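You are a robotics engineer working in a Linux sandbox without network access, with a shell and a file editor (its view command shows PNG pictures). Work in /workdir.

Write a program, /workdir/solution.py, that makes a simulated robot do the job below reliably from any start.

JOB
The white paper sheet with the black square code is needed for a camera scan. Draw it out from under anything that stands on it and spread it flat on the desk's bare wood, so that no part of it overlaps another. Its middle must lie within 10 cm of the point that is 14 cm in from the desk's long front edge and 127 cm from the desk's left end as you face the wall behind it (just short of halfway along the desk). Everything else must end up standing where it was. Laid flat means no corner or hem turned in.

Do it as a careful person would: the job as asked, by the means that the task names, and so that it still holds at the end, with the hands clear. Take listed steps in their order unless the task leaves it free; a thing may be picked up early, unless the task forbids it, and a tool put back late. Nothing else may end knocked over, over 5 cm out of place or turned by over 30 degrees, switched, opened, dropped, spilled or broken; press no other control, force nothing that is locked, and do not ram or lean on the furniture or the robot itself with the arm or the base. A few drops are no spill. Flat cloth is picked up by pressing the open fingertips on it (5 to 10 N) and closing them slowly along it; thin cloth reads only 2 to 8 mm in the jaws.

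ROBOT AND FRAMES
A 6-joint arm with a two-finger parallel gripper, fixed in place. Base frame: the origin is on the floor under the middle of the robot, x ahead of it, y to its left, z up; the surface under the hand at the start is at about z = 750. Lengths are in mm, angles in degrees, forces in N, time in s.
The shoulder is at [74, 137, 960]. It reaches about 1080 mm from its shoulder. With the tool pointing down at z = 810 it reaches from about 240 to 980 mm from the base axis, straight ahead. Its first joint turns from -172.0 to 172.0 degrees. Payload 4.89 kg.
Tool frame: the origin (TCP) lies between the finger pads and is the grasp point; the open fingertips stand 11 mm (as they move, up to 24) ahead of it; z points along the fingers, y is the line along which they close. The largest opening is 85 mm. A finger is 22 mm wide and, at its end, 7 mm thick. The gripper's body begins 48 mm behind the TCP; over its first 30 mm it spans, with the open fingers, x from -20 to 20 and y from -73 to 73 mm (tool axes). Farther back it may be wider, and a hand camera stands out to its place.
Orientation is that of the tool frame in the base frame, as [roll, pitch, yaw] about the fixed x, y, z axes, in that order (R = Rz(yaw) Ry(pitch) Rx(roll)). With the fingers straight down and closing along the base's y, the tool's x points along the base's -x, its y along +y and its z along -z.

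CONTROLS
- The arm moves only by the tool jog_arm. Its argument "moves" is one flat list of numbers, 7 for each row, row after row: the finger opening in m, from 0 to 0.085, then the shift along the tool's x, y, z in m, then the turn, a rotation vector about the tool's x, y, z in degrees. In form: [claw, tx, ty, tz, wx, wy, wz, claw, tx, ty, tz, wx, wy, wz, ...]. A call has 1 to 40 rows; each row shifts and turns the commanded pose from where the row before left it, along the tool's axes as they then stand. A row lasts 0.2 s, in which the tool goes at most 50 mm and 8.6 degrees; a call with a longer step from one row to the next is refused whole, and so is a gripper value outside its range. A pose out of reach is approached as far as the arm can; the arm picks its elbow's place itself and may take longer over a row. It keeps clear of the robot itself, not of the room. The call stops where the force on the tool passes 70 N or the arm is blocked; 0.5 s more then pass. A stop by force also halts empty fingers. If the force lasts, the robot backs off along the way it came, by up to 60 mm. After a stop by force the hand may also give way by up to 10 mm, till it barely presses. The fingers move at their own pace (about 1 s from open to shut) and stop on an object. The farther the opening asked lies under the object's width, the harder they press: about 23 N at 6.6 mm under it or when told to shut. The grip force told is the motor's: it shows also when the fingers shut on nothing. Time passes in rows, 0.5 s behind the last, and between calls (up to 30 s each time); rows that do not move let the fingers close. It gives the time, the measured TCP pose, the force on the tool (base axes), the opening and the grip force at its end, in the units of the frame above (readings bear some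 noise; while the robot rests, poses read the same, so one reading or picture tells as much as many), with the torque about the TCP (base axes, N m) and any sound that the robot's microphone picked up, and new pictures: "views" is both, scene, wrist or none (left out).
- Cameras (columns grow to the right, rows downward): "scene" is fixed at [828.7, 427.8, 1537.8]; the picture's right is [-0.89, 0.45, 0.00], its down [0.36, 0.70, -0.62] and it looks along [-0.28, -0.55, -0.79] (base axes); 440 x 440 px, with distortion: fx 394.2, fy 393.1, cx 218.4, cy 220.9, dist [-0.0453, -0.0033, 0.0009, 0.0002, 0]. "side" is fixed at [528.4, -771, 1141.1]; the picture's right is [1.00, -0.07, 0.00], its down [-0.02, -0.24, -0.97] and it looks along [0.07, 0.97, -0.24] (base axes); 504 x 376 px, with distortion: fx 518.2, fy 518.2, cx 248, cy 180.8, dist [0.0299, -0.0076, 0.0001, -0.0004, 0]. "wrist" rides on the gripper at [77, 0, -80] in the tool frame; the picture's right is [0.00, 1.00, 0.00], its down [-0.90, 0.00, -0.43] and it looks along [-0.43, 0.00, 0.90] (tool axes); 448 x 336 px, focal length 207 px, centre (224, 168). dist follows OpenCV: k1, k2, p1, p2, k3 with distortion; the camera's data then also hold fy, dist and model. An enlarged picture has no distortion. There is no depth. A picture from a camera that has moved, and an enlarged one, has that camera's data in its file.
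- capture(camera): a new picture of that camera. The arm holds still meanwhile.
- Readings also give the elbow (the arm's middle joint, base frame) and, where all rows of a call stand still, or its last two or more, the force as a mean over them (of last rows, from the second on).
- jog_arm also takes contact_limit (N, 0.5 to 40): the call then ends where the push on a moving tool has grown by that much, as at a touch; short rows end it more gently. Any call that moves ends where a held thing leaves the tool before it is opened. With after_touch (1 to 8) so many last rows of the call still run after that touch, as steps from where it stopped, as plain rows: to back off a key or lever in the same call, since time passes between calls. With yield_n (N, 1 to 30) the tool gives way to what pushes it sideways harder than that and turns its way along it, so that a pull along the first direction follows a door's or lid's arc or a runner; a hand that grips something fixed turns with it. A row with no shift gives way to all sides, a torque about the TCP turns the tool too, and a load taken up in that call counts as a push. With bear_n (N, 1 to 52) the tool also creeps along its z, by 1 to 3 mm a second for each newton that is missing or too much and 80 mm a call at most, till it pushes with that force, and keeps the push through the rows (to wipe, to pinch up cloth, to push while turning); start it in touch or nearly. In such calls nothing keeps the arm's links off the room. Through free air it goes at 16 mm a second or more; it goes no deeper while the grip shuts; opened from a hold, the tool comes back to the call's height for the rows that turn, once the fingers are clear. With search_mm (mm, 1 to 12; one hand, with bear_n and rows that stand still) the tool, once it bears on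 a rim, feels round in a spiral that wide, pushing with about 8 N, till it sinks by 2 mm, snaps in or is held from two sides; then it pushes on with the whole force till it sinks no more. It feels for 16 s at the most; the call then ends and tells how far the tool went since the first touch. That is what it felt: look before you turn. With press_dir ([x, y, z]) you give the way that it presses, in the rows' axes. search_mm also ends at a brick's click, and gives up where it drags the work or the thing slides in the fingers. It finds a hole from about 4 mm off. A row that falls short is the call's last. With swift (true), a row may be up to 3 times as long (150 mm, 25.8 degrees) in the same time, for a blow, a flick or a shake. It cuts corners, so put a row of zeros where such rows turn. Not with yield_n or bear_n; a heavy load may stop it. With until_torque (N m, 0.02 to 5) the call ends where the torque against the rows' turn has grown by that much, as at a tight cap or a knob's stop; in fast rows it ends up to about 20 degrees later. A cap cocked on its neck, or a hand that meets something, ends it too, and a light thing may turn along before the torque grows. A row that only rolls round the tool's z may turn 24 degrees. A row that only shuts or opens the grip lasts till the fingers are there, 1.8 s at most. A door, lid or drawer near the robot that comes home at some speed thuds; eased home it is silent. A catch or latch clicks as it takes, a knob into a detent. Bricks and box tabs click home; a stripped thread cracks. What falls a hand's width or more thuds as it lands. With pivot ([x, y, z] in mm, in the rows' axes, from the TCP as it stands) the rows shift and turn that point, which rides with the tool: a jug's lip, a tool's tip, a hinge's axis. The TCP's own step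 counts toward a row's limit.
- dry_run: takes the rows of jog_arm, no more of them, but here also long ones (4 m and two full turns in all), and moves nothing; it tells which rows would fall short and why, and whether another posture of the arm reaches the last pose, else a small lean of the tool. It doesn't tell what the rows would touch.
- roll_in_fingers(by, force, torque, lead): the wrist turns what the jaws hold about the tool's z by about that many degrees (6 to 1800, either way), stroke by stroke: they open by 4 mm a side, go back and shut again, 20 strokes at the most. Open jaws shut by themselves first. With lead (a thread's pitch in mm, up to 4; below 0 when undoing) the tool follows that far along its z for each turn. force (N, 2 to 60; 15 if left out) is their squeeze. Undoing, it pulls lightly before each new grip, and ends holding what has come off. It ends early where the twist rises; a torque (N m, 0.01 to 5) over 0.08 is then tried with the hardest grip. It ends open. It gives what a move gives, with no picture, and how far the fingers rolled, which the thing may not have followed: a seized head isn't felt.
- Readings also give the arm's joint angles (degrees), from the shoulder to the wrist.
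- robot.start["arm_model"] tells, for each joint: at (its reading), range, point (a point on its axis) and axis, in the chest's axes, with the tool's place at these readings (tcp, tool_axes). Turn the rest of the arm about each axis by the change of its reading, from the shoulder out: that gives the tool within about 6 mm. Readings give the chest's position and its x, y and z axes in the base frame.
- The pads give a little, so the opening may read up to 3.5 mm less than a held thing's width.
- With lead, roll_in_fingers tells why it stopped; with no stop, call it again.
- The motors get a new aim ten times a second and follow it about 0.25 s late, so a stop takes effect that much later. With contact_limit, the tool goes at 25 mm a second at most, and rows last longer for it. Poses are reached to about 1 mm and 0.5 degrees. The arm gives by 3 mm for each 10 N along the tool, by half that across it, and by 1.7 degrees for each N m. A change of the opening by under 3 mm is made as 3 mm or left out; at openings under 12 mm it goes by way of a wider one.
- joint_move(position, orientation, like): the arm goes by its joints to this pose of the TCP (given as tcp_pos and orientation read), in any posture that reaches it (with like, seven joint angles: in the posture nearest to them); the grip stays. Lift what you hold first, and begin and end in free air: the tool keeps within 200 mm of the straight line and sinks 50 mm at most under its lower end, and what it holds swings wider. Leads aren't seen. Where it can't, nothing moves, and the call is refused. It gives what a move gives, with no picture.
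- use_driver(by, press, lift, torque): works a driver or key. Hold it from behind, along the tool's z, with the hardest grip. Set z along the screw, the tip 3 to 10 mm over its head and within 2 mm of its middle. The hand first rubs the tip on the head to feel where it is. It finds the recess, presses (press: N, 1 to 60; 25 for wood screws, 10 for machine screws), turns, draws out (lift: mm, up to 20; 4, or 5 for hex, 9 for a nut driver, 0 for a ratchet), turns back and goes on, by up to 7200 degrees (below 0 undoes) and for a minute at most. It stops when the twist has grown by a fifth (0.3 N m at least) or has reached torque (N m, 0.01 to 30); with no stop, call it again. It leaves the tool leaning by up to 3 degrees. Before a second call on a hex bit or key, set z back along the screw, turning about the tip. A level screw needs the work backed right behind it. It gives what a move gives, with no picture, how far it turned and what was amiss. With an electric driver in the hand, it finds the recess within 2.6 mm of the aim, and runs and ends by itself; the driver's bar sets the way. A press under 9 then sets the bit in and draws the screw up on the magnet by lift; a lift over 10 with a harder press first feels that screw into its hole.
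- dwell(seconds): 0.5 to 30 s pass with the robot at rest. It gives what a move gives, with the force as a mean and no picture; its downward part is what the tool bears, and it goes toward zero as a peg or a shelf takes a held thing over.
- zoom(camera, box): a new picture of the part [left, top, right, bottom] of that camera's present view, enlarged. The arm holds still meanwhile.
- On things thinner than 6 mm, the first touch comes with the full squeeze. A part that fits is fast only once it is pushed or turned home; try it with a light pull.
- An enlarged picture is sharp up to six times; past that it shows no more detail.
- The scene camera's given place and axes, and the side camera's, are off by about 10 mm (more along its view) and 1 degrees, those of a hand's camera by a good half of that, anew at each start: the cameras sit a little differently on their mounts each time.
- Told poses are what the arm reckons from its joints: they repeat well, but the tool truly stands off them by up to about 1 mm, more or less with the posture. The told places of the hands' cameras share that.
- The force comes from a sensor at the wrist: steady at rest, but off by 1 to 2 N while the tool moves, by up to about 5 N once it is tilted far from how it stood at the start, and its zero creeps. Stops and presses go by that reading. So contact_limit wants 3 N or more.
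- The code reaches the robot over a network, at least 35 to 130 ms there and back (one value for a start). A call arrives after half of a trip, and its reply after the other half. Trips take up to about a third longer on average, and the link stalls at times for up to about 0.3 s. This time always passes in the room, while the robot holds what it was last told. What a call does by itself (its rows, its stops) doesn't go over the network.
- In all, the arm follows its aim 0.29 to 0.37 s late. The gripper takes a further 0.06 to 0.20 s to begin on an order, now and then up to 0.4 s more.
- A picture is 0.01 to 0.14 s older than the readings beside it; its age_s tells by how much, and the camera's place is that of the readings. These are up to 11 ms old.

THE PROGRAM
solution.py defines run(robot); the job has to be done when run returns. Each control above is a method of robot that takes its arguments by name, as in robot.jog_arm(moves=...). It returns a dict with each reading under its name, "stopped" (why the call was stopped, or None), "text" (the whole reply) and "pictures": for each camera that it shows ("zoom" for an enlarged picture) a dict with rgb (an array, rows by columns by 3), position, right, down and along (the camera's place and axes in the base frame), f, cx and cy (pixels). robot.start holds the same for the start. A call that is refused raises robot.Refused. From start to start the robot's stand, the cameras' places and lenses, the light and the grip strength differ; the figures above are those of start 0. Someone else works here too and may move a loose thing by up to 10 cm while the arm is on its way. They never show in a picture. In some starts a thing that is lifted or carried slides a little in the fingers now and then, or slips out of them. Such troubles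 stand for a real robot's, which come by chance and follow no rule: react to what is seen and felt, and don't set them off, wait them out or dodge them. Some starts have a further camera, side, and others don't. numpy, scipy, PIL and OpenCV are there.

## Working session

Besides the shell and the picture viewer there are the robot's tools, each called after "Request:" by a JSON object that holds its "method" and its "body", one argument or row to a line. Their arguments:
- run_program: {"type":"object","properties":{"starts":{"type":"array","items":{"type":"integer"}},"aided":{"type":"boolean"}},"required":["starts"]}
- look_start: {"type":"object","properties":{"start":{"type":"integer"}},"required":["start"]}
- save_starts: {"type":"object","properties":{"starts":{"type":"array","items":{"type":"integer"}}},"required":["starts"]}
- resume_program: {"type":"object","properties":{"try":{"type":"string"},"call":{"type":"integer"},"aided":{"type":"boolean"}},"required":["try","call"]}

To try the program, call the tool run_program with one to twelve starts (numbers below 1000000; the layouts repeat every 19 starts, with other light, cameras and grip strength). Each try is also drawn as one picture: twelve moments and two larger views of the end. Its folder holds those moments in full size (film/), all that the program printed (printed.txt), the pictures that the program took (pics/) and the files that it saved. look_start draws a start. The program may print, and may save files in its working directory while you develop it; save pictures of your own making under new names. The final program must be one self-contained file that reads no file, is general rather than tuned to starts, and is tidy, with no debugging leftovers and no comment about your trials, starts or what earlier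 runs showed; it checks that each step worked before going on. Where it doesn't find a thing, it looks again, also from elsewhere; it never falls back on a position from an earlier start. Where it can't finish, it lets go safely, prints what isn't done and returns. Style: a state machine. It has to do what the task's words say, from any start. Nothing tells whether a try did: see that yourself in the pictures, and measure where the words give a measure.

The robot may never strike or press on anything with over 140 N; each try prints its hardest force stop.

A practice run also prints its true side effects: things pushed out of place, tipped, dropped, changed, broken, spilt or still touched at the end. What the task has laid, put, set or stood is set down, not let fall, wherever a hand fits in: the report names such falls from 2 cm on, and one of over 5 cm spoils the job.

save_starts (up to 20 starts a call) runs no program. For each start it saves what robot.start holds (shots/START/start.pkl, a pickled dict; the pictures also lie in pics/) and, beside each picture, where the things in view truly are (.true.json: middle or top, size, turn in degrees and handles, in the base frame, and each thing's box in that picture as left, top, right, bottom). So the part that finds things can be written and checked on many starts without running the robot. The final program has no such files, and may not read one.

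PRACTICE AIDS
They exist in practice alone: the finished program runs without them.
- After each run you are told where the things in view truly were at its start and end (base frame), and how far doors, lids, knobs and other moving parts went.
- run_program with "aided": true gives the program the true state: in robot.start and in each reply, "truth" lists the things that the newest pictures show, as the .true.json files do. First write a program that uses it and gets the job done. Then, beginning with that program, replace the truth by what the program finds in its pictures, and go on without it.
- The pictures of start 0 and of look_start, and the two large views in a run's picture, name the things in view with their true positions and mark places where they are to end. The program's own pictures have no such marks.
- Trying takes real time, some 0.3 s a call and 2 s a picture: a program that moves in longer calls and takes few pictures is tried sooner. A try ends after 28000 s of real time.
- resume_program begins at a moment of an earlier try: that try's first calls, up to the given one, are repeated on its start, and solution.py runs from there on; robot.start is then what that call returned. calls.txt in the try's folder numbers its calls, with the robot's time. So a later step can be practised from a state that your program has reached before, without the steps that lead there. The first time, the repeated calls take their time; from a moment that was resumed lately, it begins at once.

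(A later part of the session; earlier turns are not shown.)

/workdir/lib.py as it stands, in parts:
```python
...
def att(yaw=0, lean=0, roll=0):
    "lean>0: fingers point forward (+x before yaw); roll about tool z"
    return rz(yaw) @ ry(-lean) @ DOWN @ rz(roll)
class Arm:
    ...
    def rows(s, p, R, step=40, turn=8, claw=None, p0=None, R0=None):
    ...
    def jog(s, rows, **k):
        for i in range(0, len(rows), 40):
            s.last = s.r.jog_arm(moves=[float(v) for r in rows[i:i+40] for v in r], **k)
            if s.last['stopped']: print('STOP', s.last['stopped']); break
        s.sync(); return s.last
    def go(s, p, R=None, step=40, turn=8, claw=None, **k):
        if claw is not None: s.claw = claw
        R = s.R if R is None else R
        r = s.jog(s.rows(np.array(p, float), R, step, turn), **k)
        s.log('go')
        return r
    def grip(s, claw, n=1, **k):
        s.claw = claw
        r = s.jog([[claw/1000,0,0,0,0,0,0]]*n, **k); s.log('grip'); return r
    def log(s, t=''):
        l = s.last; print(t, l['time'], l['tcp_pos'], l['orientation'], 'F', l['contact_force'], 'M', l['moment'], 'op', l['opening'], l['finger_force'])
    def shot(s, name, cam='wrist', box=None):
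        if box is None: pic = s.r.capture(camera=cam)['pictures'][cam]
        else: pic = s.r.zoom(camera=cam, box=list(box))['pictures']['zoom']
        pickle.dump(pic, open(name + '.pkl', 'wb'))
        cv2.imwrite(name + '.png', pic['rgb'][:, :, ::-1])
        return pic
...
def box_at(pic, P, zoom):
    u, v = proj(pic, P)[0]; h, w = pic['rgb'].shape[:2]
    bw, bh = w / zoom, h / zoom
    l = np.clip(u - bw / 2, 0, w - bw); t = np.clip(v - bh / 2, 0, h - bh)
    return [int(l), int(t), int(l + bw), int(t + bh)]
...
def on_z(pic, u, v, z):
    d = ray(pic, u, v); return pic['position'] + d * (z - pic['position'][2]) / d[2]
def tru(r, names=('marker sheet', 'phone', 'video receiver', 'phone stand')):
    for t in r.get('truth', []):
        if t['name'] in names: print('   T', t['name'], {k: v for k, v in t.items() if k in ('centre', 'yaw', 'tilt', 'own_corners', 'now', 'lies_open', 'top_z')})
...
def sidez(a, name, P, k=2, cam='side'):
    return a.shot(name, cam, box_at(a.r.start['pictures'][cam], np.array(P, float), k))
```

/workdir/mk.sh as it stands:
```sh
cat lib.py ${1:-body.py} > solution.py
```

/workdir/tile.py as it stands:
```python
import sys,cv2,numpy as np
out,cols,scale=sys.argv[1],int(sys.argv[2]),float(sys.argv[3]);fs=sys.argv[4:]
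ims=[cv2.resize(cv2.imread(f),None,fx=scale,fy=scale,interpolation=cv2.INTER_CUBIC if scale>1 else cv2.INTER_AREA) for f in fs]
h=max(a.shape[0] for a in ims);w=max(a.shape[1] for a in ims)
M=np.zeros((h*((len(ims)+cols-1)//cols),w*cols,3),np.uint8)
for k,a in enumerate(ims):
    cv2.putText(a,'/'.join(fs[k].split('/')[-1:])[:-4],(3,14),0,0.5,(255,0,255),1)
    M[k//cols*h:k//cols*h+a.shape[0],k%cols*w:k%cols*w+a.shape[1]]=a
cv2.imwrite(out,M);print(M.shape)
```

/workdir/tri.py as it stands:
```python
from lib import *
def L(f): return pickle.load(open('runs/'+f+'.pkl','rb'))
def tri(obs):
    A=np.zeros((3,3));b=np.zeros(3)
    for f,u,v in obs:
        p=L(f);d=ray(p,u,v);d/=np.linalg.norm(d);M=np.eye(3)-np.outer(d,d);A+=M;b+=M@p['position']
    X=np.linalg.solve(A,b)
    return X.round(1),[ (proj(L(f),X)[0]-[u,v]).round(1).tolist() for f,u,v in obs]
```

```bash
cd /workdir; d=$(ls -d runs/*/ | tail -1); cut -c1-200 $d/printed.txt | grep -vE "T (phone stand|video|marker)" | head -50;  python3 tile.py pics/t.png 4 1 $d/p?.png
```

```text
go 1.9 [479.4, -79.9, 1049.2] [179.8, 0.1, 179.8] F [0.2, -0.1, 0.0] M [0.0, 0.05, 0.0] op 85.1 0.0
jm 5.8 [619.9, -80.4, 999.8] [180.0, -60.1, 0.1] F [6.4, 2.4, 2.6] M [-0.22, 0.84, -0.3] op 85.1 0.1
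[-34.9, 5.8, 0.0, 111.7, -7.6, -60.1, -19.2] None
go 7.6 [700.2, 30.6, 880.2] [-179.6, -72.0, -3.6] F [6.9, 2.0, 2.8] M [-0.14, 0.72, -0.36] op 85.1 0.1
go 9.3 [818.4, 29.7, 832.9] [-179.7, -77.8, -3.2] F [7.3, 3.1, 2.9] M [-0.15, 0.66, -0.53] op 85.1 0.1
[-10.3, 40.6, 0.0, 99.6, 38.0, -82.8, -1.5]
go 11.0 [887.0, 26.1, 818.0] [-179.6, -77.8, -3.3] F [7.2, 3.5, 2.1] M [-0.16, 0.57, -0.56] op 85.1 0.0
go 13.5 [925.5, 24.3, 810.5] [-179.6, -77.8, -3.3] F [7.4, 2.6, 3.1] M [-0.14, 0.69, -0.46] op 85.1 0.0
grip 15.0 [925.4, 24.3, 810.4] [-179.7, -77.8, -3.2] F [7.1, 2.5, 2.9] M [-0.14, 0.68, -0.47] op 72.2 23.1
   T phone {'centre': [930.0, 24.0, 828.0], 'yaw': -93.0, 'tilt': 77}
go 16.2 [926.1, 24.1, 815.8] [-179.6, -77.8, -3.3] F [7.8, 2.9, 0.2] M [-0.16, 0.57, -0.52] op 72.2 22.7
grip 17.5 [926.2, 24.1, 815.9] [-179.6, -77.8, -3.3] F [7.9, 2.8, 0.1] M [-0.16, 0.55, -0.5] op 72.2 22.9
   T phone {'centre': [931.0, 24.0, 834.0], 'yaw': -93.0, 'tilt': 77}
go 19.3 [926.0, 44.8, 815.6] [-179.6, -77.8, -3.2] F [7.6, 2.5, 0.7] M [-0.14, 0.62, -0.44] op 72.2 22.9
   T phone {'centre': [931.0, 44.0, 833.0], 'yaw': -93.0, 'tilt': 77}
go 23.2 [716.0, 45.3, 814.7] [-179.6, -77.8, -3.2] F [8.4, 3.7, 0.6] M [-0.16, 0.64, -0.61] op 72.2 22.6
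   T phone {'centre': [721.0, 45.0, 832.0], 'yaw': -93.0, 'tilt': 77}
go 27.1 [698.9, -250.1, 814.6] [-179.6, -77.8, -3.2] F [8.1, 3.3, 0.7] M [-0.17, 0.62, -0.56] op 72.2 22.1
   T phone {'centre': [703.0, -250.0, 833.0], 'yaw': -93.0, 'tilt': 77}
STOP stopped in row 5: the force on the tool changed by as much as was asked; the commanded pose now lies on the row's line, as far along as the tool got
go 28.8 [699.1, -249.8, 807.3] [-179.6, -77.9, -3.3] F [8.2, 3.3, 3.3] M [-0.17, 0.67, -0.48] op 72.2 22.7
   T phone {'centre': [704.0, -250.0, 825.0], 'yaw': -93.0, 'tilt': 77}
grip 30.2 [699.1, -249.8, 807.3] [-179.6, -77.9, -3.3] F [8.3, 3.4, 2.9] M [-0.17, 0.72, -0.56] op 85.1 0.0
   T phone {'centre': [704.0, -250.0, 825.0], 'yaw': -93.0, 'tilt': 77}
go 31.8 [621.0, -245.6, 824.0] [-179.6, -77.8, -3.3] F [8.3, 3.3, 2.6] M [-0.15, 0.66, -0.54] op 85.1 0.1
   T phone {'centre': [704.0, -250.0, 825.0], 'yaw': -93.0, 'tilt': 77}
[-55.3, 32.7, 0.0, 119.9, 43.1, -39.2, -15.2]
go 34.1 [618.7, -79.0, 999.6] [179.5, -60.3, 0.2] F [5.7, 2.0, 2.1] M [-0.19, 0.68, -0.29] op 85.1 0.1
jm 38.0 [479.7, -80.0, 1050.0] [179.9, 0.0, 179.8] F [-0.4, 0.4, 0.0] M [-0.06, -0.07, -0.03] op 85.1 0.1
[-29.1, -10.4, 0.0, 113.1, 102.6, 89.9, -29.0] None
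go 40.6 [799.7, 61.2, 999.4] [-179.7, 4.7, -179.9] F [0.1, -0.1, 0.3] M [0.01, 0.0, 0.0] op 85.1 0.0
(1128, 2016, 3)
```

View /workdir/pics/t.png

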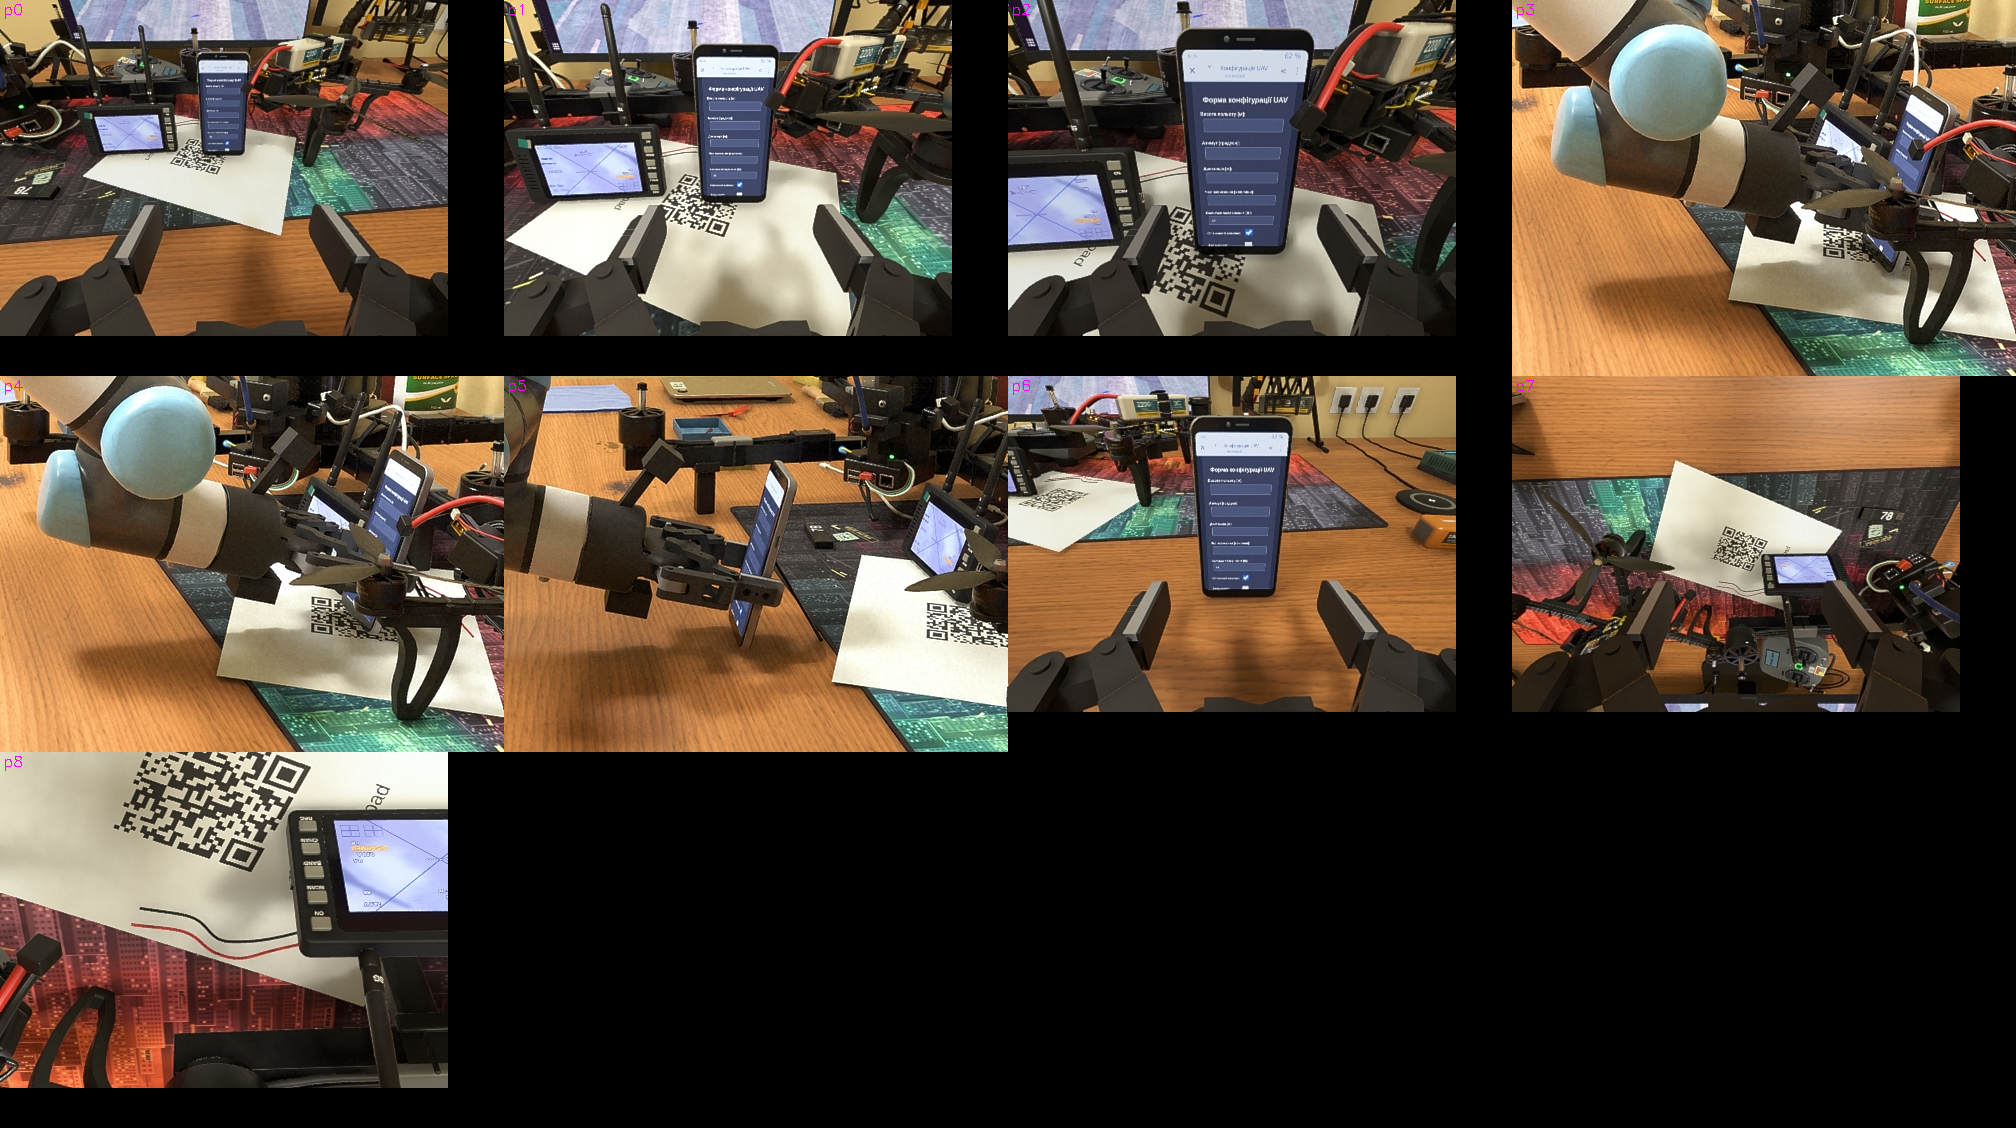

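```bash
cd /workdir; tail -4 runs/009_start0/calls.txt; cat > body.py <<'E'
N=('marker sheet','video receiver','desk mat','black jumper wire','red jumper wire')
def run(robot):
    a = Arm(robot)
    a.go([845, 70, 800], att(-22), claw=50)
    a.go([845, 70, 755], contact_limit=4, step=5)
    for F in (8, 20, 35):
        r = a.grip(50, 4, bear_n=F)
        r = a.jog(a.rows(a.p + [-12, 0, 0], a.R, step=2), bear_n=F, views='wrist'); a.log(); tru(r, N)
E
sh mk.sh
```

```text
24 38.0 s joint_move
25 40.6 s jog_arm
26 40.7 s capture
27 40.8 s zoom
```

Request:
{"method": "resume_program", "body": {
  "try": "runs/009_start0",
  "call": 27,
  "aided": true
}}

```text
start 0: the program ran to its end; ended at 57 s after 8 calls; force stops 0; side effects: phone was pushed out of place; marker sheet is still touched; picture: runs/010_start0/film.png
truly, at the start (base frame, mm): marker sheet middle [917.0, 63.0, 753.0], its own corners [[877.0, 240.0, 753.0], [763.0, -34.0, 753.0], [957.0, -115.0, 753.0], [1071.0, 159.0, 754.0]], 100% lying open; desk front strip top [600.0, -320.0, 750.0], turned -90.0 degrees; lock nut middle [857.0, -106.0, 877.0], turned -90.0 degrees; aisle side propeller middle [851.0, -90.0, 870.0], turned -90.0 degrees; aisle side small motor middle [857.0, -106.0, 857.0], turned to 0.0 degrees (shut 0.0, open 360.0); propeller nut middle [659.0, 397.0, 907.0], turned -90.0 degrees; aisle side heavy motor middle [659.0, 397.0, 860.0], turned to -0.0 degrees (shut 0.0, open 360.0); phone middle [930.0, 24.0, 828.0], turned -93.0 degrees; inner whip aerial middle [962.0, 131.0, 875.0], turned to -0.0 degrees (shut 0.0, open 75.0); outer whip aerial middle [961.0, 207.0, 877.0], turned to -0.0 degrees (shut 0.0, open 75.0); video receiver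 middle [938.0, 172.0, 793.0], turned -89.0 degrees; usb stick middle [844.0, 294.0, 758.0], turned -4.0 degrees; phone stand middle [965.0, 22.0, 784.0], turned to 44.0 degrees (shut 0.0, open 44.0); propeller nut middle [1035.0, 64.0, 911.0], turned -90.0 degrees; inner heavy motor middle [1035.0, 64.0, 864.0], turned to -0.0 degrees (shut 0.0, open 360.0); cream flight battery middle [984.0, -91.0, 881.0], turned -90.0 degrees
truly, at the end (base frame, mm): marker sheet middle [902.0, 64.0, 754.0], its own corners [[866.0, 242.0, 753.0], [745.0, -28.0, 752.0], [937.0, -115.0, 753.0], [1058.0, 156.0, 754.0]], 100% lying open; receiver record button middle [910.0, 111.0, 771.0], slid to -0.0 (shut 0.0, open 1.0); receiver channel button middle [914.0, 111.0, 784.0], slid to -0.0 (shut 0.0, open 1.0); receiver band button middle [918.0, 111.0, 798.0], slid to -0.0 (shut 0.0, open 1.0); receiver search button middle [922.0, 111.0, 811.0], slid to -0.0 (shut 0.0, open 1.0); receiver power button middle [926.0, 111.0, 825.0], slid to -0.0 (shut 0.0, open 1.0); video receiver middle [926.0, 172.0, 793.0], turned -90.0 degrees; inner whip aerial middle [949.0, 131.0, 875.0], turned to -0.1 degrees (shut 0.0, open 75.0); black jumper wire middle [997.0, 75.0, 755.0]; red jumper wire middle [1008.0, 73.0, 754.0]; desk mat middle [983.0, -28.0, 751.0], turned -88.0 degrees; aisle side small motor middle [856.0, -106.0, 857.0], turned to -0.0 degrees (shut 0.0, open 360.0); aisle side propeller middle [850.0, -90.0, 870.0], turned -90.0 degrees; lock nut middle [856.0, -106.0, 877.0], turned -90.0 degrees; outer whip aerial middle [950.0, 207.0, 877.0], turned to -0.1 degrees (shut 0.0, open 75.0); usb stick middle [844.0, 294.0, 758.0], turned -4.0 degrees
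truly, parts that move: aisle side small motor turns from 0 (shut) to 360 (open) degrees: 0 at the start, 0 to 0 on the way, -0 at the end; aisle side heavy motor turns from 0 (shut) to 360 (open) degrees: -0 at the start, -0 to -0 on the way, -0 at the end; inner whip aerial turns from 0 (shut) to 75 (open) degrees: -0 at the start, -0.1 to -0 on the way, -0.1 at the end; outer whip aerial turns from 0 (shut) to 75 (open) degrees: -0 at the start, -0.1 to -0 on the way, -0.1 at the end; phone stand turns from 0 (shut) to 44 (open) degrees: 44 at the start, 43.9 to 44 on the way, 43.9 at the end; inner heavy motor turns from 0 (shut) to 360 (open) degrees: -0 at the start, -0 to -0 on the way, -0 at the end; battery strap turns from 0 (shut) to 150 (open) degrees: -0 at the start, -0 to -0 on the way, -0 at the end; outer small motor turns from 0 (shut) to 360 (open) degrees: -0 at the start, -0 to -0 on the way, -0 at the end
go 42.8 [846.2, 70.8, 800.8] [179.8, 0.1, 158.1] F [0.3, -0.3, 0.2] M [0.04, 0.05, 0.0] op 50.3 0.1
STOP stopped in row 8: the force on the tool changed by as much as was asked; the commanded pose now lies on the row's line, as far along as the tool got
go 45.0 [845.3, 70.1, 774.6] [179.8, 0.1, 158.1] F [0.0, 0.0, 0.9] M [-0.01, 0.0, 0.01] op 50.3 0.3
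grip 46.6 [845.5, 70.0, 774.3] [179.8, 0.2, 158.1] F [-1.8, 0.0, 7.8] M [-0.04, 0.09, -0.01] op 50.7 1.2
 49.2 [836.5, 69.9, 774.2] [179.5, 0.6, 158.0] F [6.2, -1.1, 7.9] M [0.15, 0.01, -0.09] op 50.3 1.2
   T marker sheet {'centre': [915.0, 63.0, 753.0], 'top_z': 755.0, 'own_corners': [[876.0, 241.0, 753.0], [760.0, -33.0, 753.0], [954.0, -114.0, 753.0], [1070.0, 159.0, 753.0]], 'lies_open': 1.0}
   T video receiver {'centre': [937.0, 172.0, 793.0], 'yaw': -89.0, 'tilt': 73}
   T black jumper wire {'centre': [1005.0, 76.0, 754.0], 'top_z': 754.0}
   T desk mat {'centre': [983.0, -28.0, 751.0], 'yaw': -88.0, 'tilt': 0}
   T red jumper wire {'centre': [1016.0, 74.0, 754.0], 'top_z': 754.0}
grip 50.8 [836.4, 70.3, 773.7] [179.5, 0.7, 158.0] F [2.8, -0.7, 19.2] M [0.15, 0.09, -0.09] op 52.5 4.3
 53.5 [827.2, 70.4, 773.5] [178.6, 1.5, 157.8] F [13.0, -1.1, 19.7] M [0.32, -0.18, -0.17] op 52.9 6.2
   T marker sheet {'centre': [909.0, 64.0, 753.0], 'top_z': 756.0, 'own_corners': [[872.0, 242.0, 753.0], [753.0, -30.0, 752.0], [945.0, -114.0, 753.0], [1065.0, 158.0, 755.0]], 'lies_open': 1.0}
   T video receiver {'centre': [932.0, 173.0, 793.0], 'yaw': -90.0, 'tilt': 73}
   T black jumper wire {'centre': [1001.0, 76.0, 754.0], 'top_z': 755.0}
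   T desk mat {'centre': [983.0, -28.0, 751.0], 'yaw': -88.0, 'tilt': 0}
   T red jumper wire {'centre': [1013.0, 74.0, 754.0], 'top_z': 754.0}
grip 55.1 [826.8, 70.6, 772.6] [178.6, 1.3, 157.8] F [4.1, -0.4, 34.4] M [0.41, 0.01, -0.15] op 55.5 11.1
 57.0 [820.0, 69.8, 772.6] [177.6, 2.1, 157.3] F [21.3, -0.1, 34.7] M [0.83, -0.42, -0.49] op 55.1 11.0
   T marker sheet {'centre': [902.0, 64.0, 754.0], 'top_z': 758.0, 'own_corners': [[866.0, 242.0, 753.0], [745.0, -28.0, 752.0], [937.0, -115.0, 753.0], [1058.0, 156.0, 754.0]], 'lies_open': 1.0}
   T video receiver {'centre': [926.0, 172.0, 793.0], 'yaw': -90.0, 'tilt': 73}
   T black jumper wire {'centre': [997.0, 75.0, 755.0], 'top_z': 755.0}
   T red jumper wire {'centre': [1008.0, 73.0, 754.0], 'top_z': 755.0}
   T desk mat {'centre': [983.0, -28.0, 751.0], 'yaw': -88.0, 'tilt': 0}
```

```bash
cd /workdir; cat > body.py <<'E'
N=('marker sheet','video receiver','desk mat','black jumper wire','red jumper wire')
def run(robot):
    a = Arm(robot)
    a.go([850, 100, 810], att(0), claw=0)
    a.go([850, 100, 755], contact_limit=4, step=5)
    r = a.grip(0, 4, bear_n=22)
    for i in range(2):
        r = a.jog(a.rows(a.p + [-28, 0, 0], a.R, step=3), bear_n=22, views='wrist'); a.log(); tru(r, N)
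    a.go(a.p + [0, 0, 25], att(0)); a.go([762, 22, 800], att(0), claw=70); a.shot('p0')
    a.go([762, 22, 755], contact_limit=4, step=5)
    r = a.grip(70, 4, bear_n=20)
    for i in range(3):
        r = a.jog(a.rows(a.p + [-27, 0, 0], a.R, step=3), bear_n=20, views='wrist'); a.log(); tru(r, N)
    a.go(a.p + [0, 0, 25], att(0), claw=70)
    a.go([720, 60, 1000], att(0, -5), claw=85); pic = a.shot('p1')
    a.go([860, 60, 1000], att(0, -10)); pic = a.shot('p2')
    r = robot.zoom(camera='wrist', box=box_at(pic, np.array([880, 75, 753.]), 2.5)); tru(r, N); cv2.imwrite('p3.png', r['pictures']['zoom']['rgb'][..., ::-1])
    sidez(a, 'p4', [800, 60, 770], 2.5)
E
sh mk.sh; cat > last.sh <<'E'
d=$(ls -d runs/*/ | tail -1); echo $d; python3 tile.py pics/t.png ${1:-4} 1 $d/p?.png; tail -1 $d/calls.txt
E
```

```text
(no output)
```

Request:
{"method": "resume_program", "body": {
  "try": "runs/009_start0",
  "call": 27,
  "aided": true
}}

```text
start 0: the program crashed; ended at 74 s after 19 calls; force stops 0; side effects: phone was pushed out of place; picture: runs/011_start0/film.png
truly, at the start (base frame, mm): marker sheet middle [917.0, 63.0, 753.0], its own corners [[877.0, 240.0, 753.0], [763.0, -34.0, 753.0], [957.0, -115.0, 753.0], [1071.0, 159.0, 754.0]], 100% lying open; desk front strip top [600.0, -320.0, 750.0], turned -90.0 degrees; lock nut middle [857.0, -106.0, 877.0], turned -90.0 degrees; aisle side propeller middle [851.0, -90.0, 870.0], turned -90.0 degrees; aisle side small motor middle [857.0, -106.0, 857.0], turned to 0.0 degrees (shut 0.0, open 360.0); propeller nut middle [659.0, 397.0, 907.0], turned -90.0 degrees; aisle side heavy motor middle [659.0, 397.0, 860.0], turned to -0.0 degrees (shut 0.0, open 360.0); phone middle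 [930.0, 24.0, 828.0], turned -93.0 degrees; inner whip aerial middle [962.0, 131.0, 875.0], turned to -0.0 degrees (shut 0.0, open 75.0); outer whip aerial middle [961.0, 207.0, 877.0], turned to -0.0 degrees (shut 0.0, open 75.0); video receiver middle [938.0, 172.0, 793.0], turned -89.0 degrees; usb stick middle [844.0, 294.0, 758.0], turned -4.0 degrees; phone stand middle [965.0, 22.0, 784.0], turned to 44.0 degrees (shut 0.0, open 44.0); propeller nut middle [1035.0, 64.0, 911.0], turned -90.0 degrees; inner heavy motor middle [1035.0, 64.0, 864.0], turned to -0.0 degrees (shut 0.0, open 360.0); cream flight battery middle [984.0, -91.0, 881.0], turned -90.0 degrees
truly, at the end (base frame, mm): marker sheet middle [787.0, 27.0, 764.0], its own corners [[776.0, 203.0, 754.0], [628.0, -13.0, 759.0], [787.0, -148.0, 752.0], [954.0, 92.0, 755.0]], 94% lying open; desk front strip top [600.0, -320.0, 750.0], turned -90.0 degrees; inner whip aerial middle [843.0, 81.0, 875.0], turned to -0.1 degrees (shut 0.0, open 75.0); outer whip aerial middle [854.0, 157.0, 877.0], turned to -0.1 degrees (shut 0.0, open 75.0); receiver power button middle [818.0, 64.0, 825.0], slid to -0.0 (shut 0.0, open 1.0); receiver search button middle [814.0, 65.0, 811.0], slid to -0.0 (shut 0.0, open 1.0); propeller nut middle [1035.0, 64.0, 911.0], turned -90.0 degrees; lock nut middle [856.0, -106.0, 877.0], turned -90.0 degrees; receiver band button middle [810.0, 66.0, 798.0], slid to -0.0 (shut 0.0, open 1.0); aisle side propeller middle [850.0, -90.0, 870.0], turned -90.0 degrees; aisle side small motor middle [856.0, -106.0, 857.0], turned to 0.0 degrees (shut 0.0, open 360.0); video receiver middle [826.0, 126.0, 793.0], turned -98.0 degrees; inner heavy motor middle [1035.0, 64.0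, 864.0], turned to 0.0 degrees (shut 0.0, open 360.0); receiver channel button middle [806.0, 66.0, 784.0], slid to -0.0 (shut 0.0, open 1.0); red jumper wire middle [885.0, 23.0, 779.0]; receiver record button middle [802.0, 67.0, 771.0], slid to -0.0 (shut 0.0, open 1.0)
truly, parts that move: aisle side small motor turns from 0 (shut) to 360 (open) degrees: 0 at the start, 0 to 0 on the way, 0 at the end; aisle side heavy motor turns from 0 (shut) to 360 (open) degrees: -0 at the start, -0 to -0 on the way, -0 at the end; inner whip aerial turns from 0 (shut) to 75 (open) degrees: -0 at the start, -0.1 to -0 on the way, -0.1 at the end; outer whip aerial turns from 0 (shut) to 75 (open) degrees: -0 at the start, -0.1 to -0 on the way, -0.1 at the end; phone stand turns from 0 (shut) to 44 (open) degrees: 44 at the start, 43.9 to 44 on the way, 43.9 at the end; inner heavy motor turns from 0 (shut) to 360 (open) degrees: -0 at the start, -0 to -0 on the way, 0 at the end; receiver power button slides from 0 (shut) to 1 (open) mm: -0 at the start, -0 to -0 on the way, -0 at the end; receiver search button slides from 0 (shut) to 1 (open) mm: -0 at the start, -0 to -0 on the way, -0 at the end
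ilt': 73}
   T black jumper wire {'centre': [931.0, 57.0, 773.0], 'top_z': 792.0}
   T red jumper wire {'centre': [942.0, 54.0, 775.0], 'top_z': 795.0}
   T desk mat {'centre': [983.0, -28.0, 751.0], 'yaw': -88.0, 'tilt': 0}
 65.8 [709.2, 22.2, 749.9] [179.9, 0.0, 180.0] F [2.4, 0.1, 7.6] M [0.08, -0.02, -0.03] op 81.0 2.1
   T marker sheet {'centre': [809.0, 40.0, 765.0], 'top_z': 791.0, 'own_corners': [[792.0, 210.0, 753.0], [658.0, 12.0, 757.0], [808.0, -130.0, 753.0], [974.0, 109.0, 767.0]], 'lies_open': 0.9}
   T video receiver {'centre': [846.0, 135.0, 793.0], 'yaw': -95.0, 'tilt': 73}
   T black jumper wire {'centre': [899.0, 39.0, 778.0], 'top_z': 796.0}
   T red jumper wire {'centre': [910.0, 35.0, 778.0], 'top_z': 794.0}
 68.4 [684.2, 22.0, 738.1] [179.8, 0.1, 179.9] F [5.8, -0.4, 14.7] M [0.04, 0.17, -0.02] op 88.1 0.0
   T marker sheet {'centre': [785.0, 35.0, 767.0], 'top_z': 795.0, 'own_corners': [[775.0, 202.0, 753.0], [635.0, 19.0, 761.0], [774.0, -132.0, 753.0], [953.0, 94.0, 769.0]], 'lies_open': 0.87}
   T video receiver {'centre': [826.0, 126.0, 793.0], 'yaw': -97.0, 'tilt': 73}
   T black jumper wire {'centre': [874.0, 30.0, 782.0], 'top_z': 803.0}
   T red jumper wire {'centre': [884.0, 25.0, 783.0], 'top_z': 802.0}
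go 70.0 [681.6, 22.2, 759.5] [-179.9, -0.2, -179.6] F [-1.8, -0.3, 8.1] M [0.01, -0.03, -0.01] op 74.7 3.6
go 72.2 [719.1, 60.1, 996.7] [-179.9, -4.8, 180.0] F [-0.5, -0.1, -0.9] M [0.02, -0.05, 0.0] op 84.7 0.0
go 74.0 [860.1, 59.9, 999.2] [179.9, -10.1, 179.9] F [-1.1, -0.6, -0.3] M [0.08, -0.17, -0.03] op 84.7 0.1
   T marker sheet {'centre': [787.0, 27.0, 764.0], 'top_z': 793.0, 'own_corners': [[776.0, 203.0, 754.0], [628.0, -13.0, 759.0], [787.0, -148.0, 752.0], [954.0, 92.0, 755.0]], 'lies_open': 0.94}
   T video receiver {'centre': [826.0, 126.0, 793.0], 'yaw': -98.0, 'tilt': 73}
   T red jumper wire {'centre': [885.0, 23.0, 779.0], 'top_z': 797.0}
Traceback (most recent call last):
  File "solution.py", line 95, in run
    sidez(a, 'p4', [800, 60, 770], 2.5)
    ~~~~~^^^^^^^^^^^^^^^^^^^^^^^^^^^^^^
  File "solution.py", line 77, in sidez
    return a.shot(name, cam, box_at(a.r.start['pictures'][cam], np.array(P, float), k))
                                    ~~~~~~~~~~~~~~~~~~~~~^^^^^
KeyError: 'side'
```

```bash
cd /workdir; sh last.sh 3;  head -12 $(ls -d runs/*/ | tail -1)/printed.txt | cut -c1-200
```

```text
runs/011_start0/
(672, 1344, 3)
46 74.2 s zoom
go 42.6 [850.9, 100.3, 810.8] [180.0, 0.0, -179.9] F [0.2, -0.3, -0.2] M [0.03, 0.02, 0.0] op 0.0 16.9
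STOP stopped in row 10: the force on the tool changed by as much as was asked; the commanded pose now lies on the row's line, as far along as the tool got
go 45.1 [850.2, 100.9, 777.6] [180.0, 0.1, -179.9] F [0.4, -0.1, 0.8] M [0.01, 0.07, 0.0] op 0.0 16.6
grip 46.7 [850.6, 100.9, 777.5] [180.0, 0.2, -179.9] F [-5.2, 0.0, 21.1] M [0.01, 0.22, 0.0] op 0.0 16.3
 49.4 [830.2, 100.2, 777.3] [179.9, 1.5, 180.0] F [14.8, 0.4, 24.2] M [0.03, -0.06, -0.05] op 0.0 16.7
   T marker sheet {'centre': [899.0, 60.0, 753.0], 'top_z': 756.0, 'own_corners': [[863.0, 239.0, 755.0], [742.0, -32.0, 752.0], [934.0, -118.0, 753.0], [1055.0, 153.0, 754.0]], 'lies_open': 1.0}
   T video receiver {'centre': [923.0, 169.0, 793.0], 'yaw': -91.0, 'tilt': 73}
   T black jumper wire {'centre': [988.0, 72.0, 754.0], 'top_z': 754.0}
   T red jumper wire {'centre': [1000.0, 70.0, 754.0], 'top_z': 754.0}
   T desk mat {'centre': [983.0, -28.0, 751.0], 'yaw': -88.0, 'tilt': 0}
 52.2 [800.4, 100.0, 777.4] [180.0, 1.3, -180.0] F [12.2, 0.2, 22.2] M [0.04, 0.0, -0.05] op 0.0 16.1
   T marker sheet {'centre': [869.0, 59.0, 758.0], 'top_z': 782.0, 'own_corners': [[836.0, 238.0, 757.0], [713.0, -33.0, 750.0], [908.0, -109.0, 753.0], [1026.0, 149.0, 753.0]], 'lies_open': 1.0}
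```

View /workdir/pics/t.png

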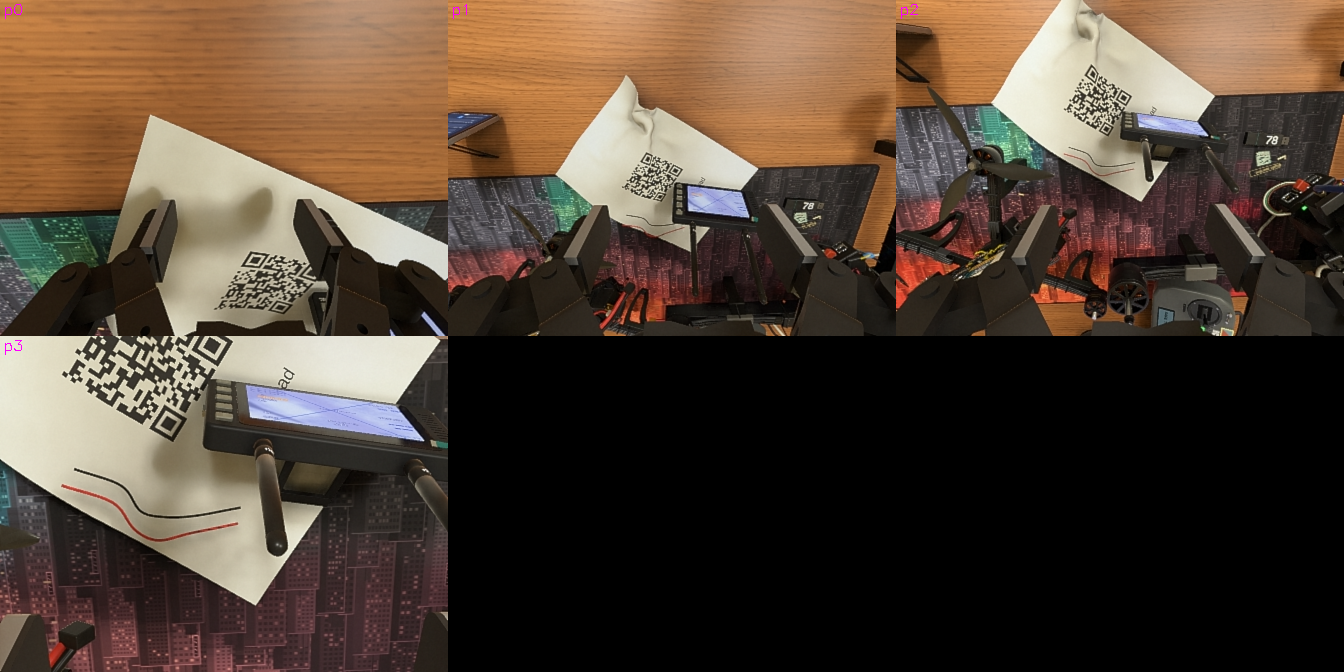

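```bash
cd /workdir; sed -n 11,32p runs/011_start0/printed.txt | cut -c1-200 | grep -v jumper
```

```text
 52.2 [800.4, 100.0, 777.4] [180.0, 1.3, -180.0] F [12.2, 0.2, 22.2] M [0.04, 0.0, -0.05] op 0.0 16.1
   T marker sheet {'centre': [869.0, 59.0, 758.0], 'top_z': 782.0, 'own_corners': [[836.0, 238.0, 757.0], [713.0, -33.0, 750.0], [908.0, -109.0, 753.0], [1026.0, 149.0, 753.0]], 'lies_open': 1.0}
   T video receiver {'centre': [894.0, 167.0, 793.0], 'yaw': -91.0, 'tilt': 73}
   T desk mat {'centre': [983.0, -28.0, 751.0], 'yaw': -88.0, 'tilt': 0}
go 53.2 [794.9, 100.0, 789.0] [179.9, -0.9, -180.0] F [0.0, -0.3, -0.5] M [0.04, 0.01, -0.03] op 0.0 16.9
go 54.6 [761.8, 22.2, 799.6] [180.0, -0.2, -179.9] F [0.1, 0.2, -0.2] M [-0.03, 0.04, -0.01] op 70.3 0.1
STOP stopped in row 9: the force on the tool changed by as much as was asked; the commanded pose now lies on the row's line, as far along as the tool got
go 57.1 [762.2, 22.2, 766.9] [180.0, -0.2, 180.0] F [0.2, -0.4, 1.3] M [0.05, 0.03, -0.02] op 70.3 0.5
grip 59.3 [762.6, 22.1, 765.9] [-180.0, 0.1, -179.9] F [-5.0, 0.3, 20.5] M [0.06, 0.13, 0.0] op 72.9 8.3
 62.6 [737.7, 22.1, 763.7] [-179.8, 0.5, -179.8] F [3.7, 0.3, 18.2] M [0.06, 0.07, -0.04] op 74.7 8.8
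   T marker sheet {'centre': [842.0, 52.0, 765.0], 'top_z': 804.0, 'own_corners': [[817.0, 228.0, 753.0], [686.0, -22.0, 751.0], [876.0, -101.0, 753.0], [1003.0, 131.0, 759.0]], 'lies_open': 0.94}
   T video receiver {'centre': [872.0, 155.0, 793.0], 'yaw': -94.0, 'tilt': 73}
   T desk mat {'centre': [983.0, -28.0, 751.0], 'yaw': -88.0, 'tilt': 0}
 65.8 [709.2, 22.2, 749.9] [179.9, 0.0, 180.0] F [2.4, 0.1, 7.6] M [0.08, -0.02, -0.03] op 81.0 2.1
   T marker sheet {'centre': [809.0, 40.0, 765.0], 'top_z': 791.0, 'own_corners': [[792.0, 210.0, 753.0], [658.0, 12.0, 757.0], [808.0, -130.0, 753.0], [974.0, 109.0, 767.0]], 'lies_open': 0.9}
   T video receiver {'centre': [846.0, 135.0, 793.0], 'yaw': -95.0, 'tilt': 73}
```

View /workdir/runs/011_start0/film.png

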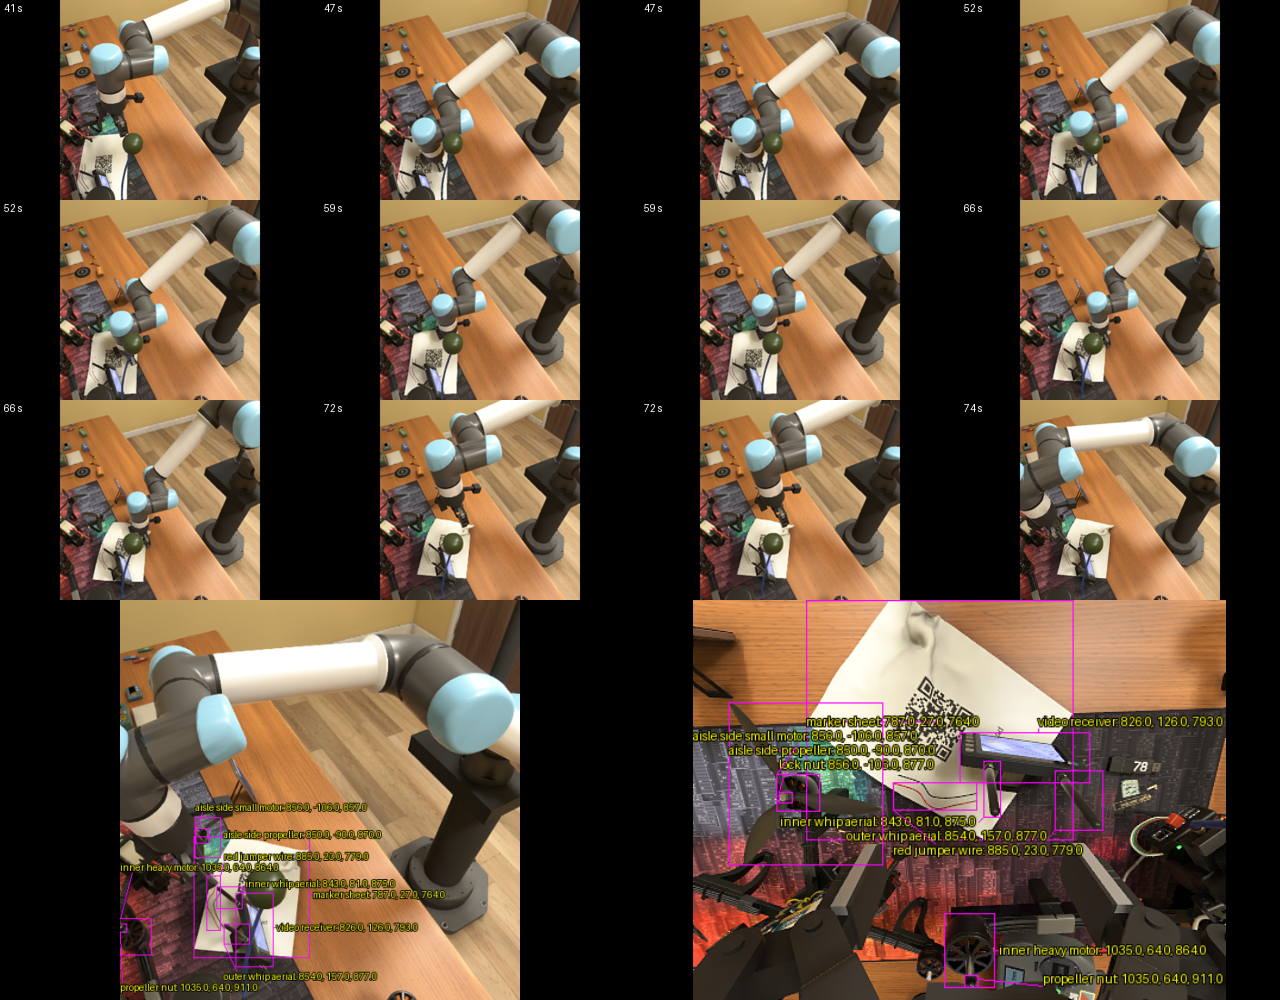

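```bash
cd /workdir; python3 tile.py pics/t.png 2 2 runs/009_start0/p0.png runs/009_start0/p1.png runs/003_start0/v1z.png runs/003_start0/v0.png
```

```text
(1344, 1792, 3)
```

View /workdir/pics/t.png

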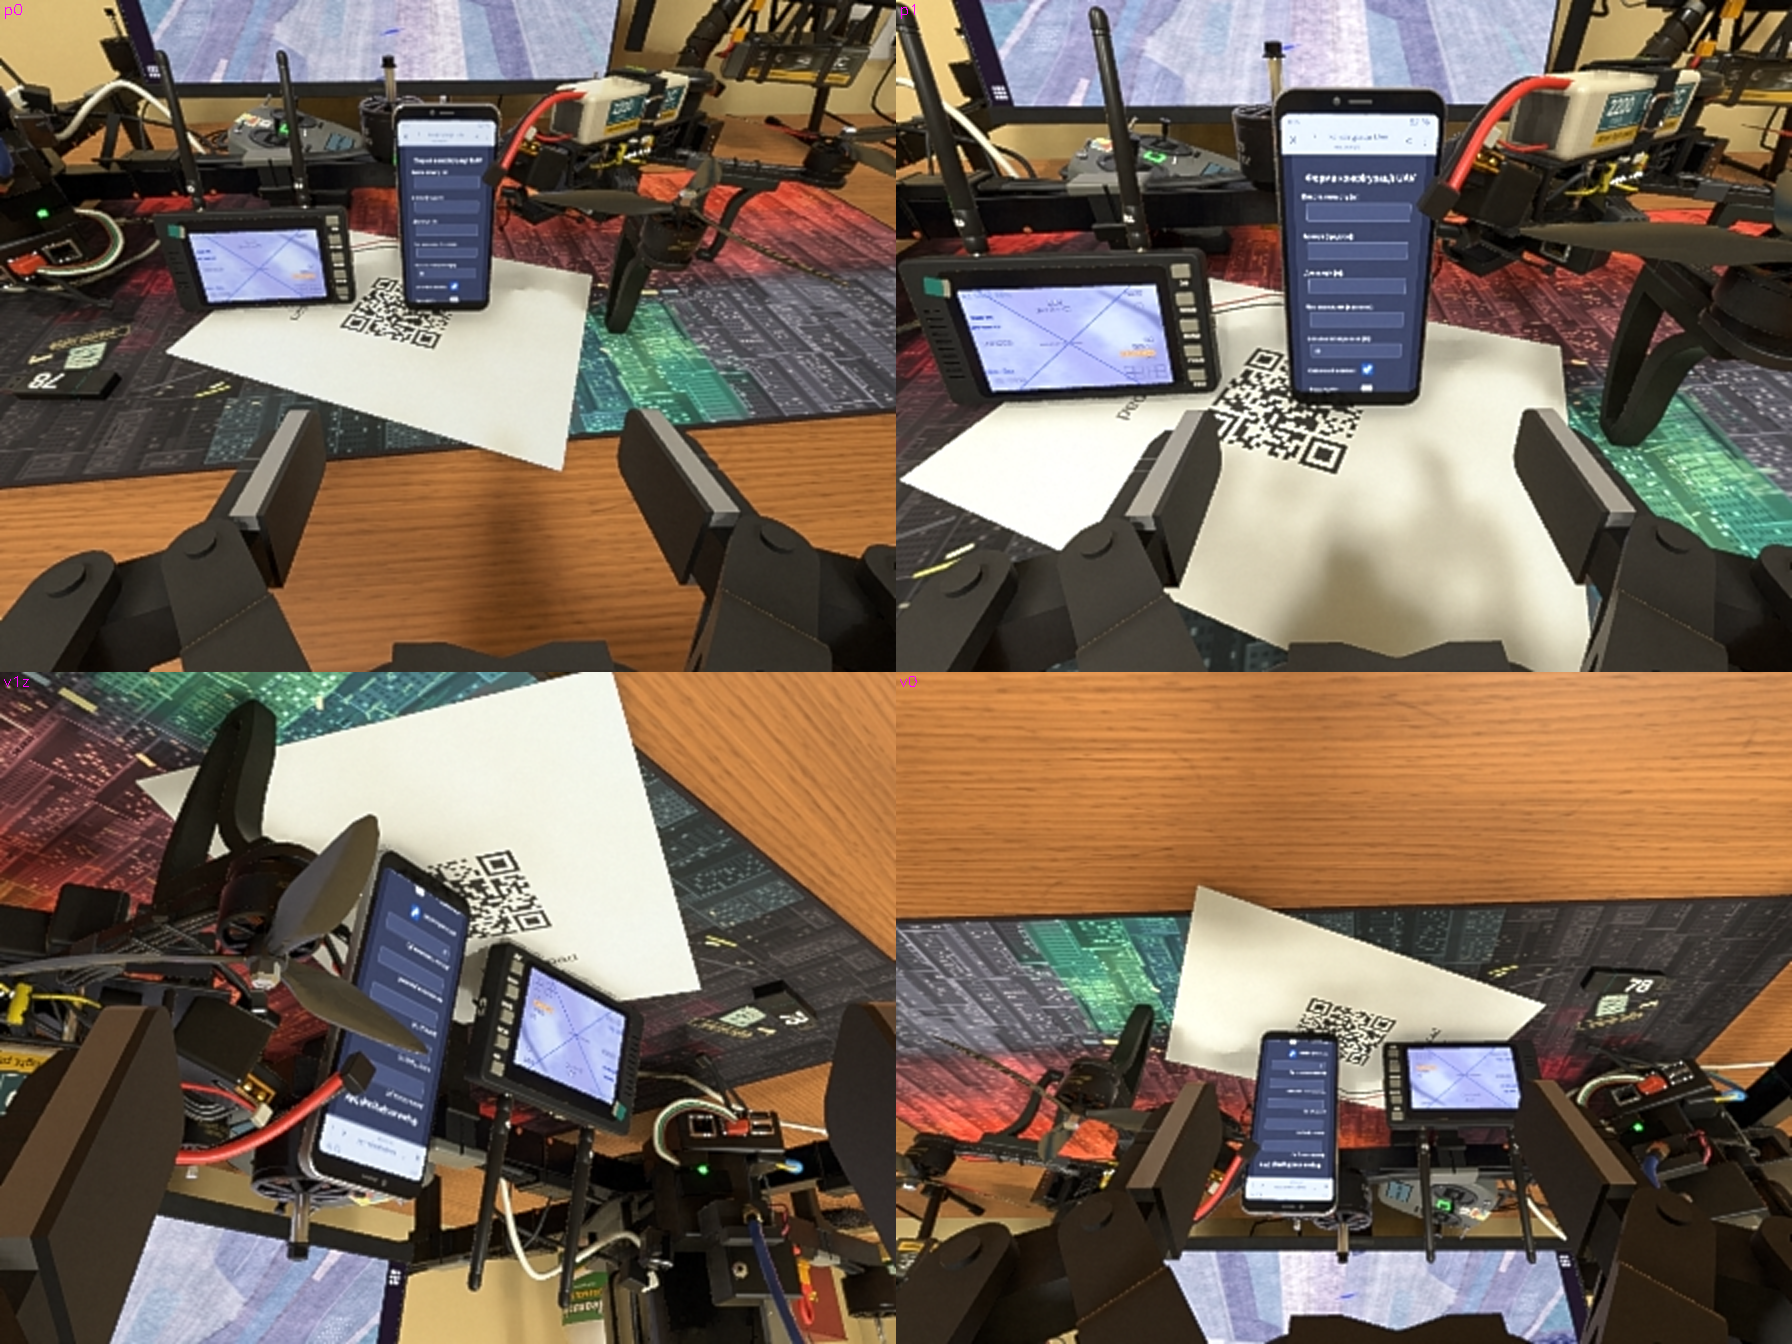

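```bash
cd /workdir; python3 -c "
from tri import *
print(on_z(L('009_start0/p0'),305,165,753),on_z(L('009_start0/p1'),356,221,753),on_z(L('009_start0/p0'),281,235,753),on_z(L('009_start0/p1'),332,173,753), on_z(L('009_start0/p0'),52,199,753), on_z(L('009_start0/p0'),61,190,753))
"
cat > body.py <<'E'
N=('marker sheet','video receiver','black jumper wire')
def stroke(a, p, ds, F):
    a.go([*p, 800], att(0), claw=0)
    a.go([*p, 755], contact_limit=4, step=5)
    a.grip(0, 3, bear_n=F)
    for d in ds:
        r = a.jog(a.rows(a.p + [*d, 0], a.R, step=3), bear_n=F, views='wrist'); a.log(); tru(r, N)
    a.go(a.p + [0, 0, 30], att(0))
def run(robot):
    a = Arm(robot)
    stroke(a, [858, 108], [[-30, 12], [-32, 13]], 22); a.shot('p0')
    stroke(a, [758, 72], [[-25, 0], [-25, 0], [-25, 0]], 12)
    a.go([720, 60, 1000], att(0, -5), claw=85); pic = a.shot('p1')
    a.go([860, 60, 1000], att(0, -10)); pic = a.shot('p2')
    r = robot.zoom(camera='wrist', box=box_at(pic, np.array([880, 75, 753.]), 2.5)); tru(r, N); cv2.imwrite('p3.png', r['pictures']['zoom']['rgb'][..., ::-1])
E
sh mk.sh
```

```text
[ 883.62104566 -109.50023944  753.        ] [ 882.57938089 -108.14161864  753.        ] [765.82561144 -40.13190802 753.        ] [ 959.61138119 -119.6562909   753.        ] [835.83150991 258.02276342 753.        ] [851.67014201 254.02302562 753.        ]
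```

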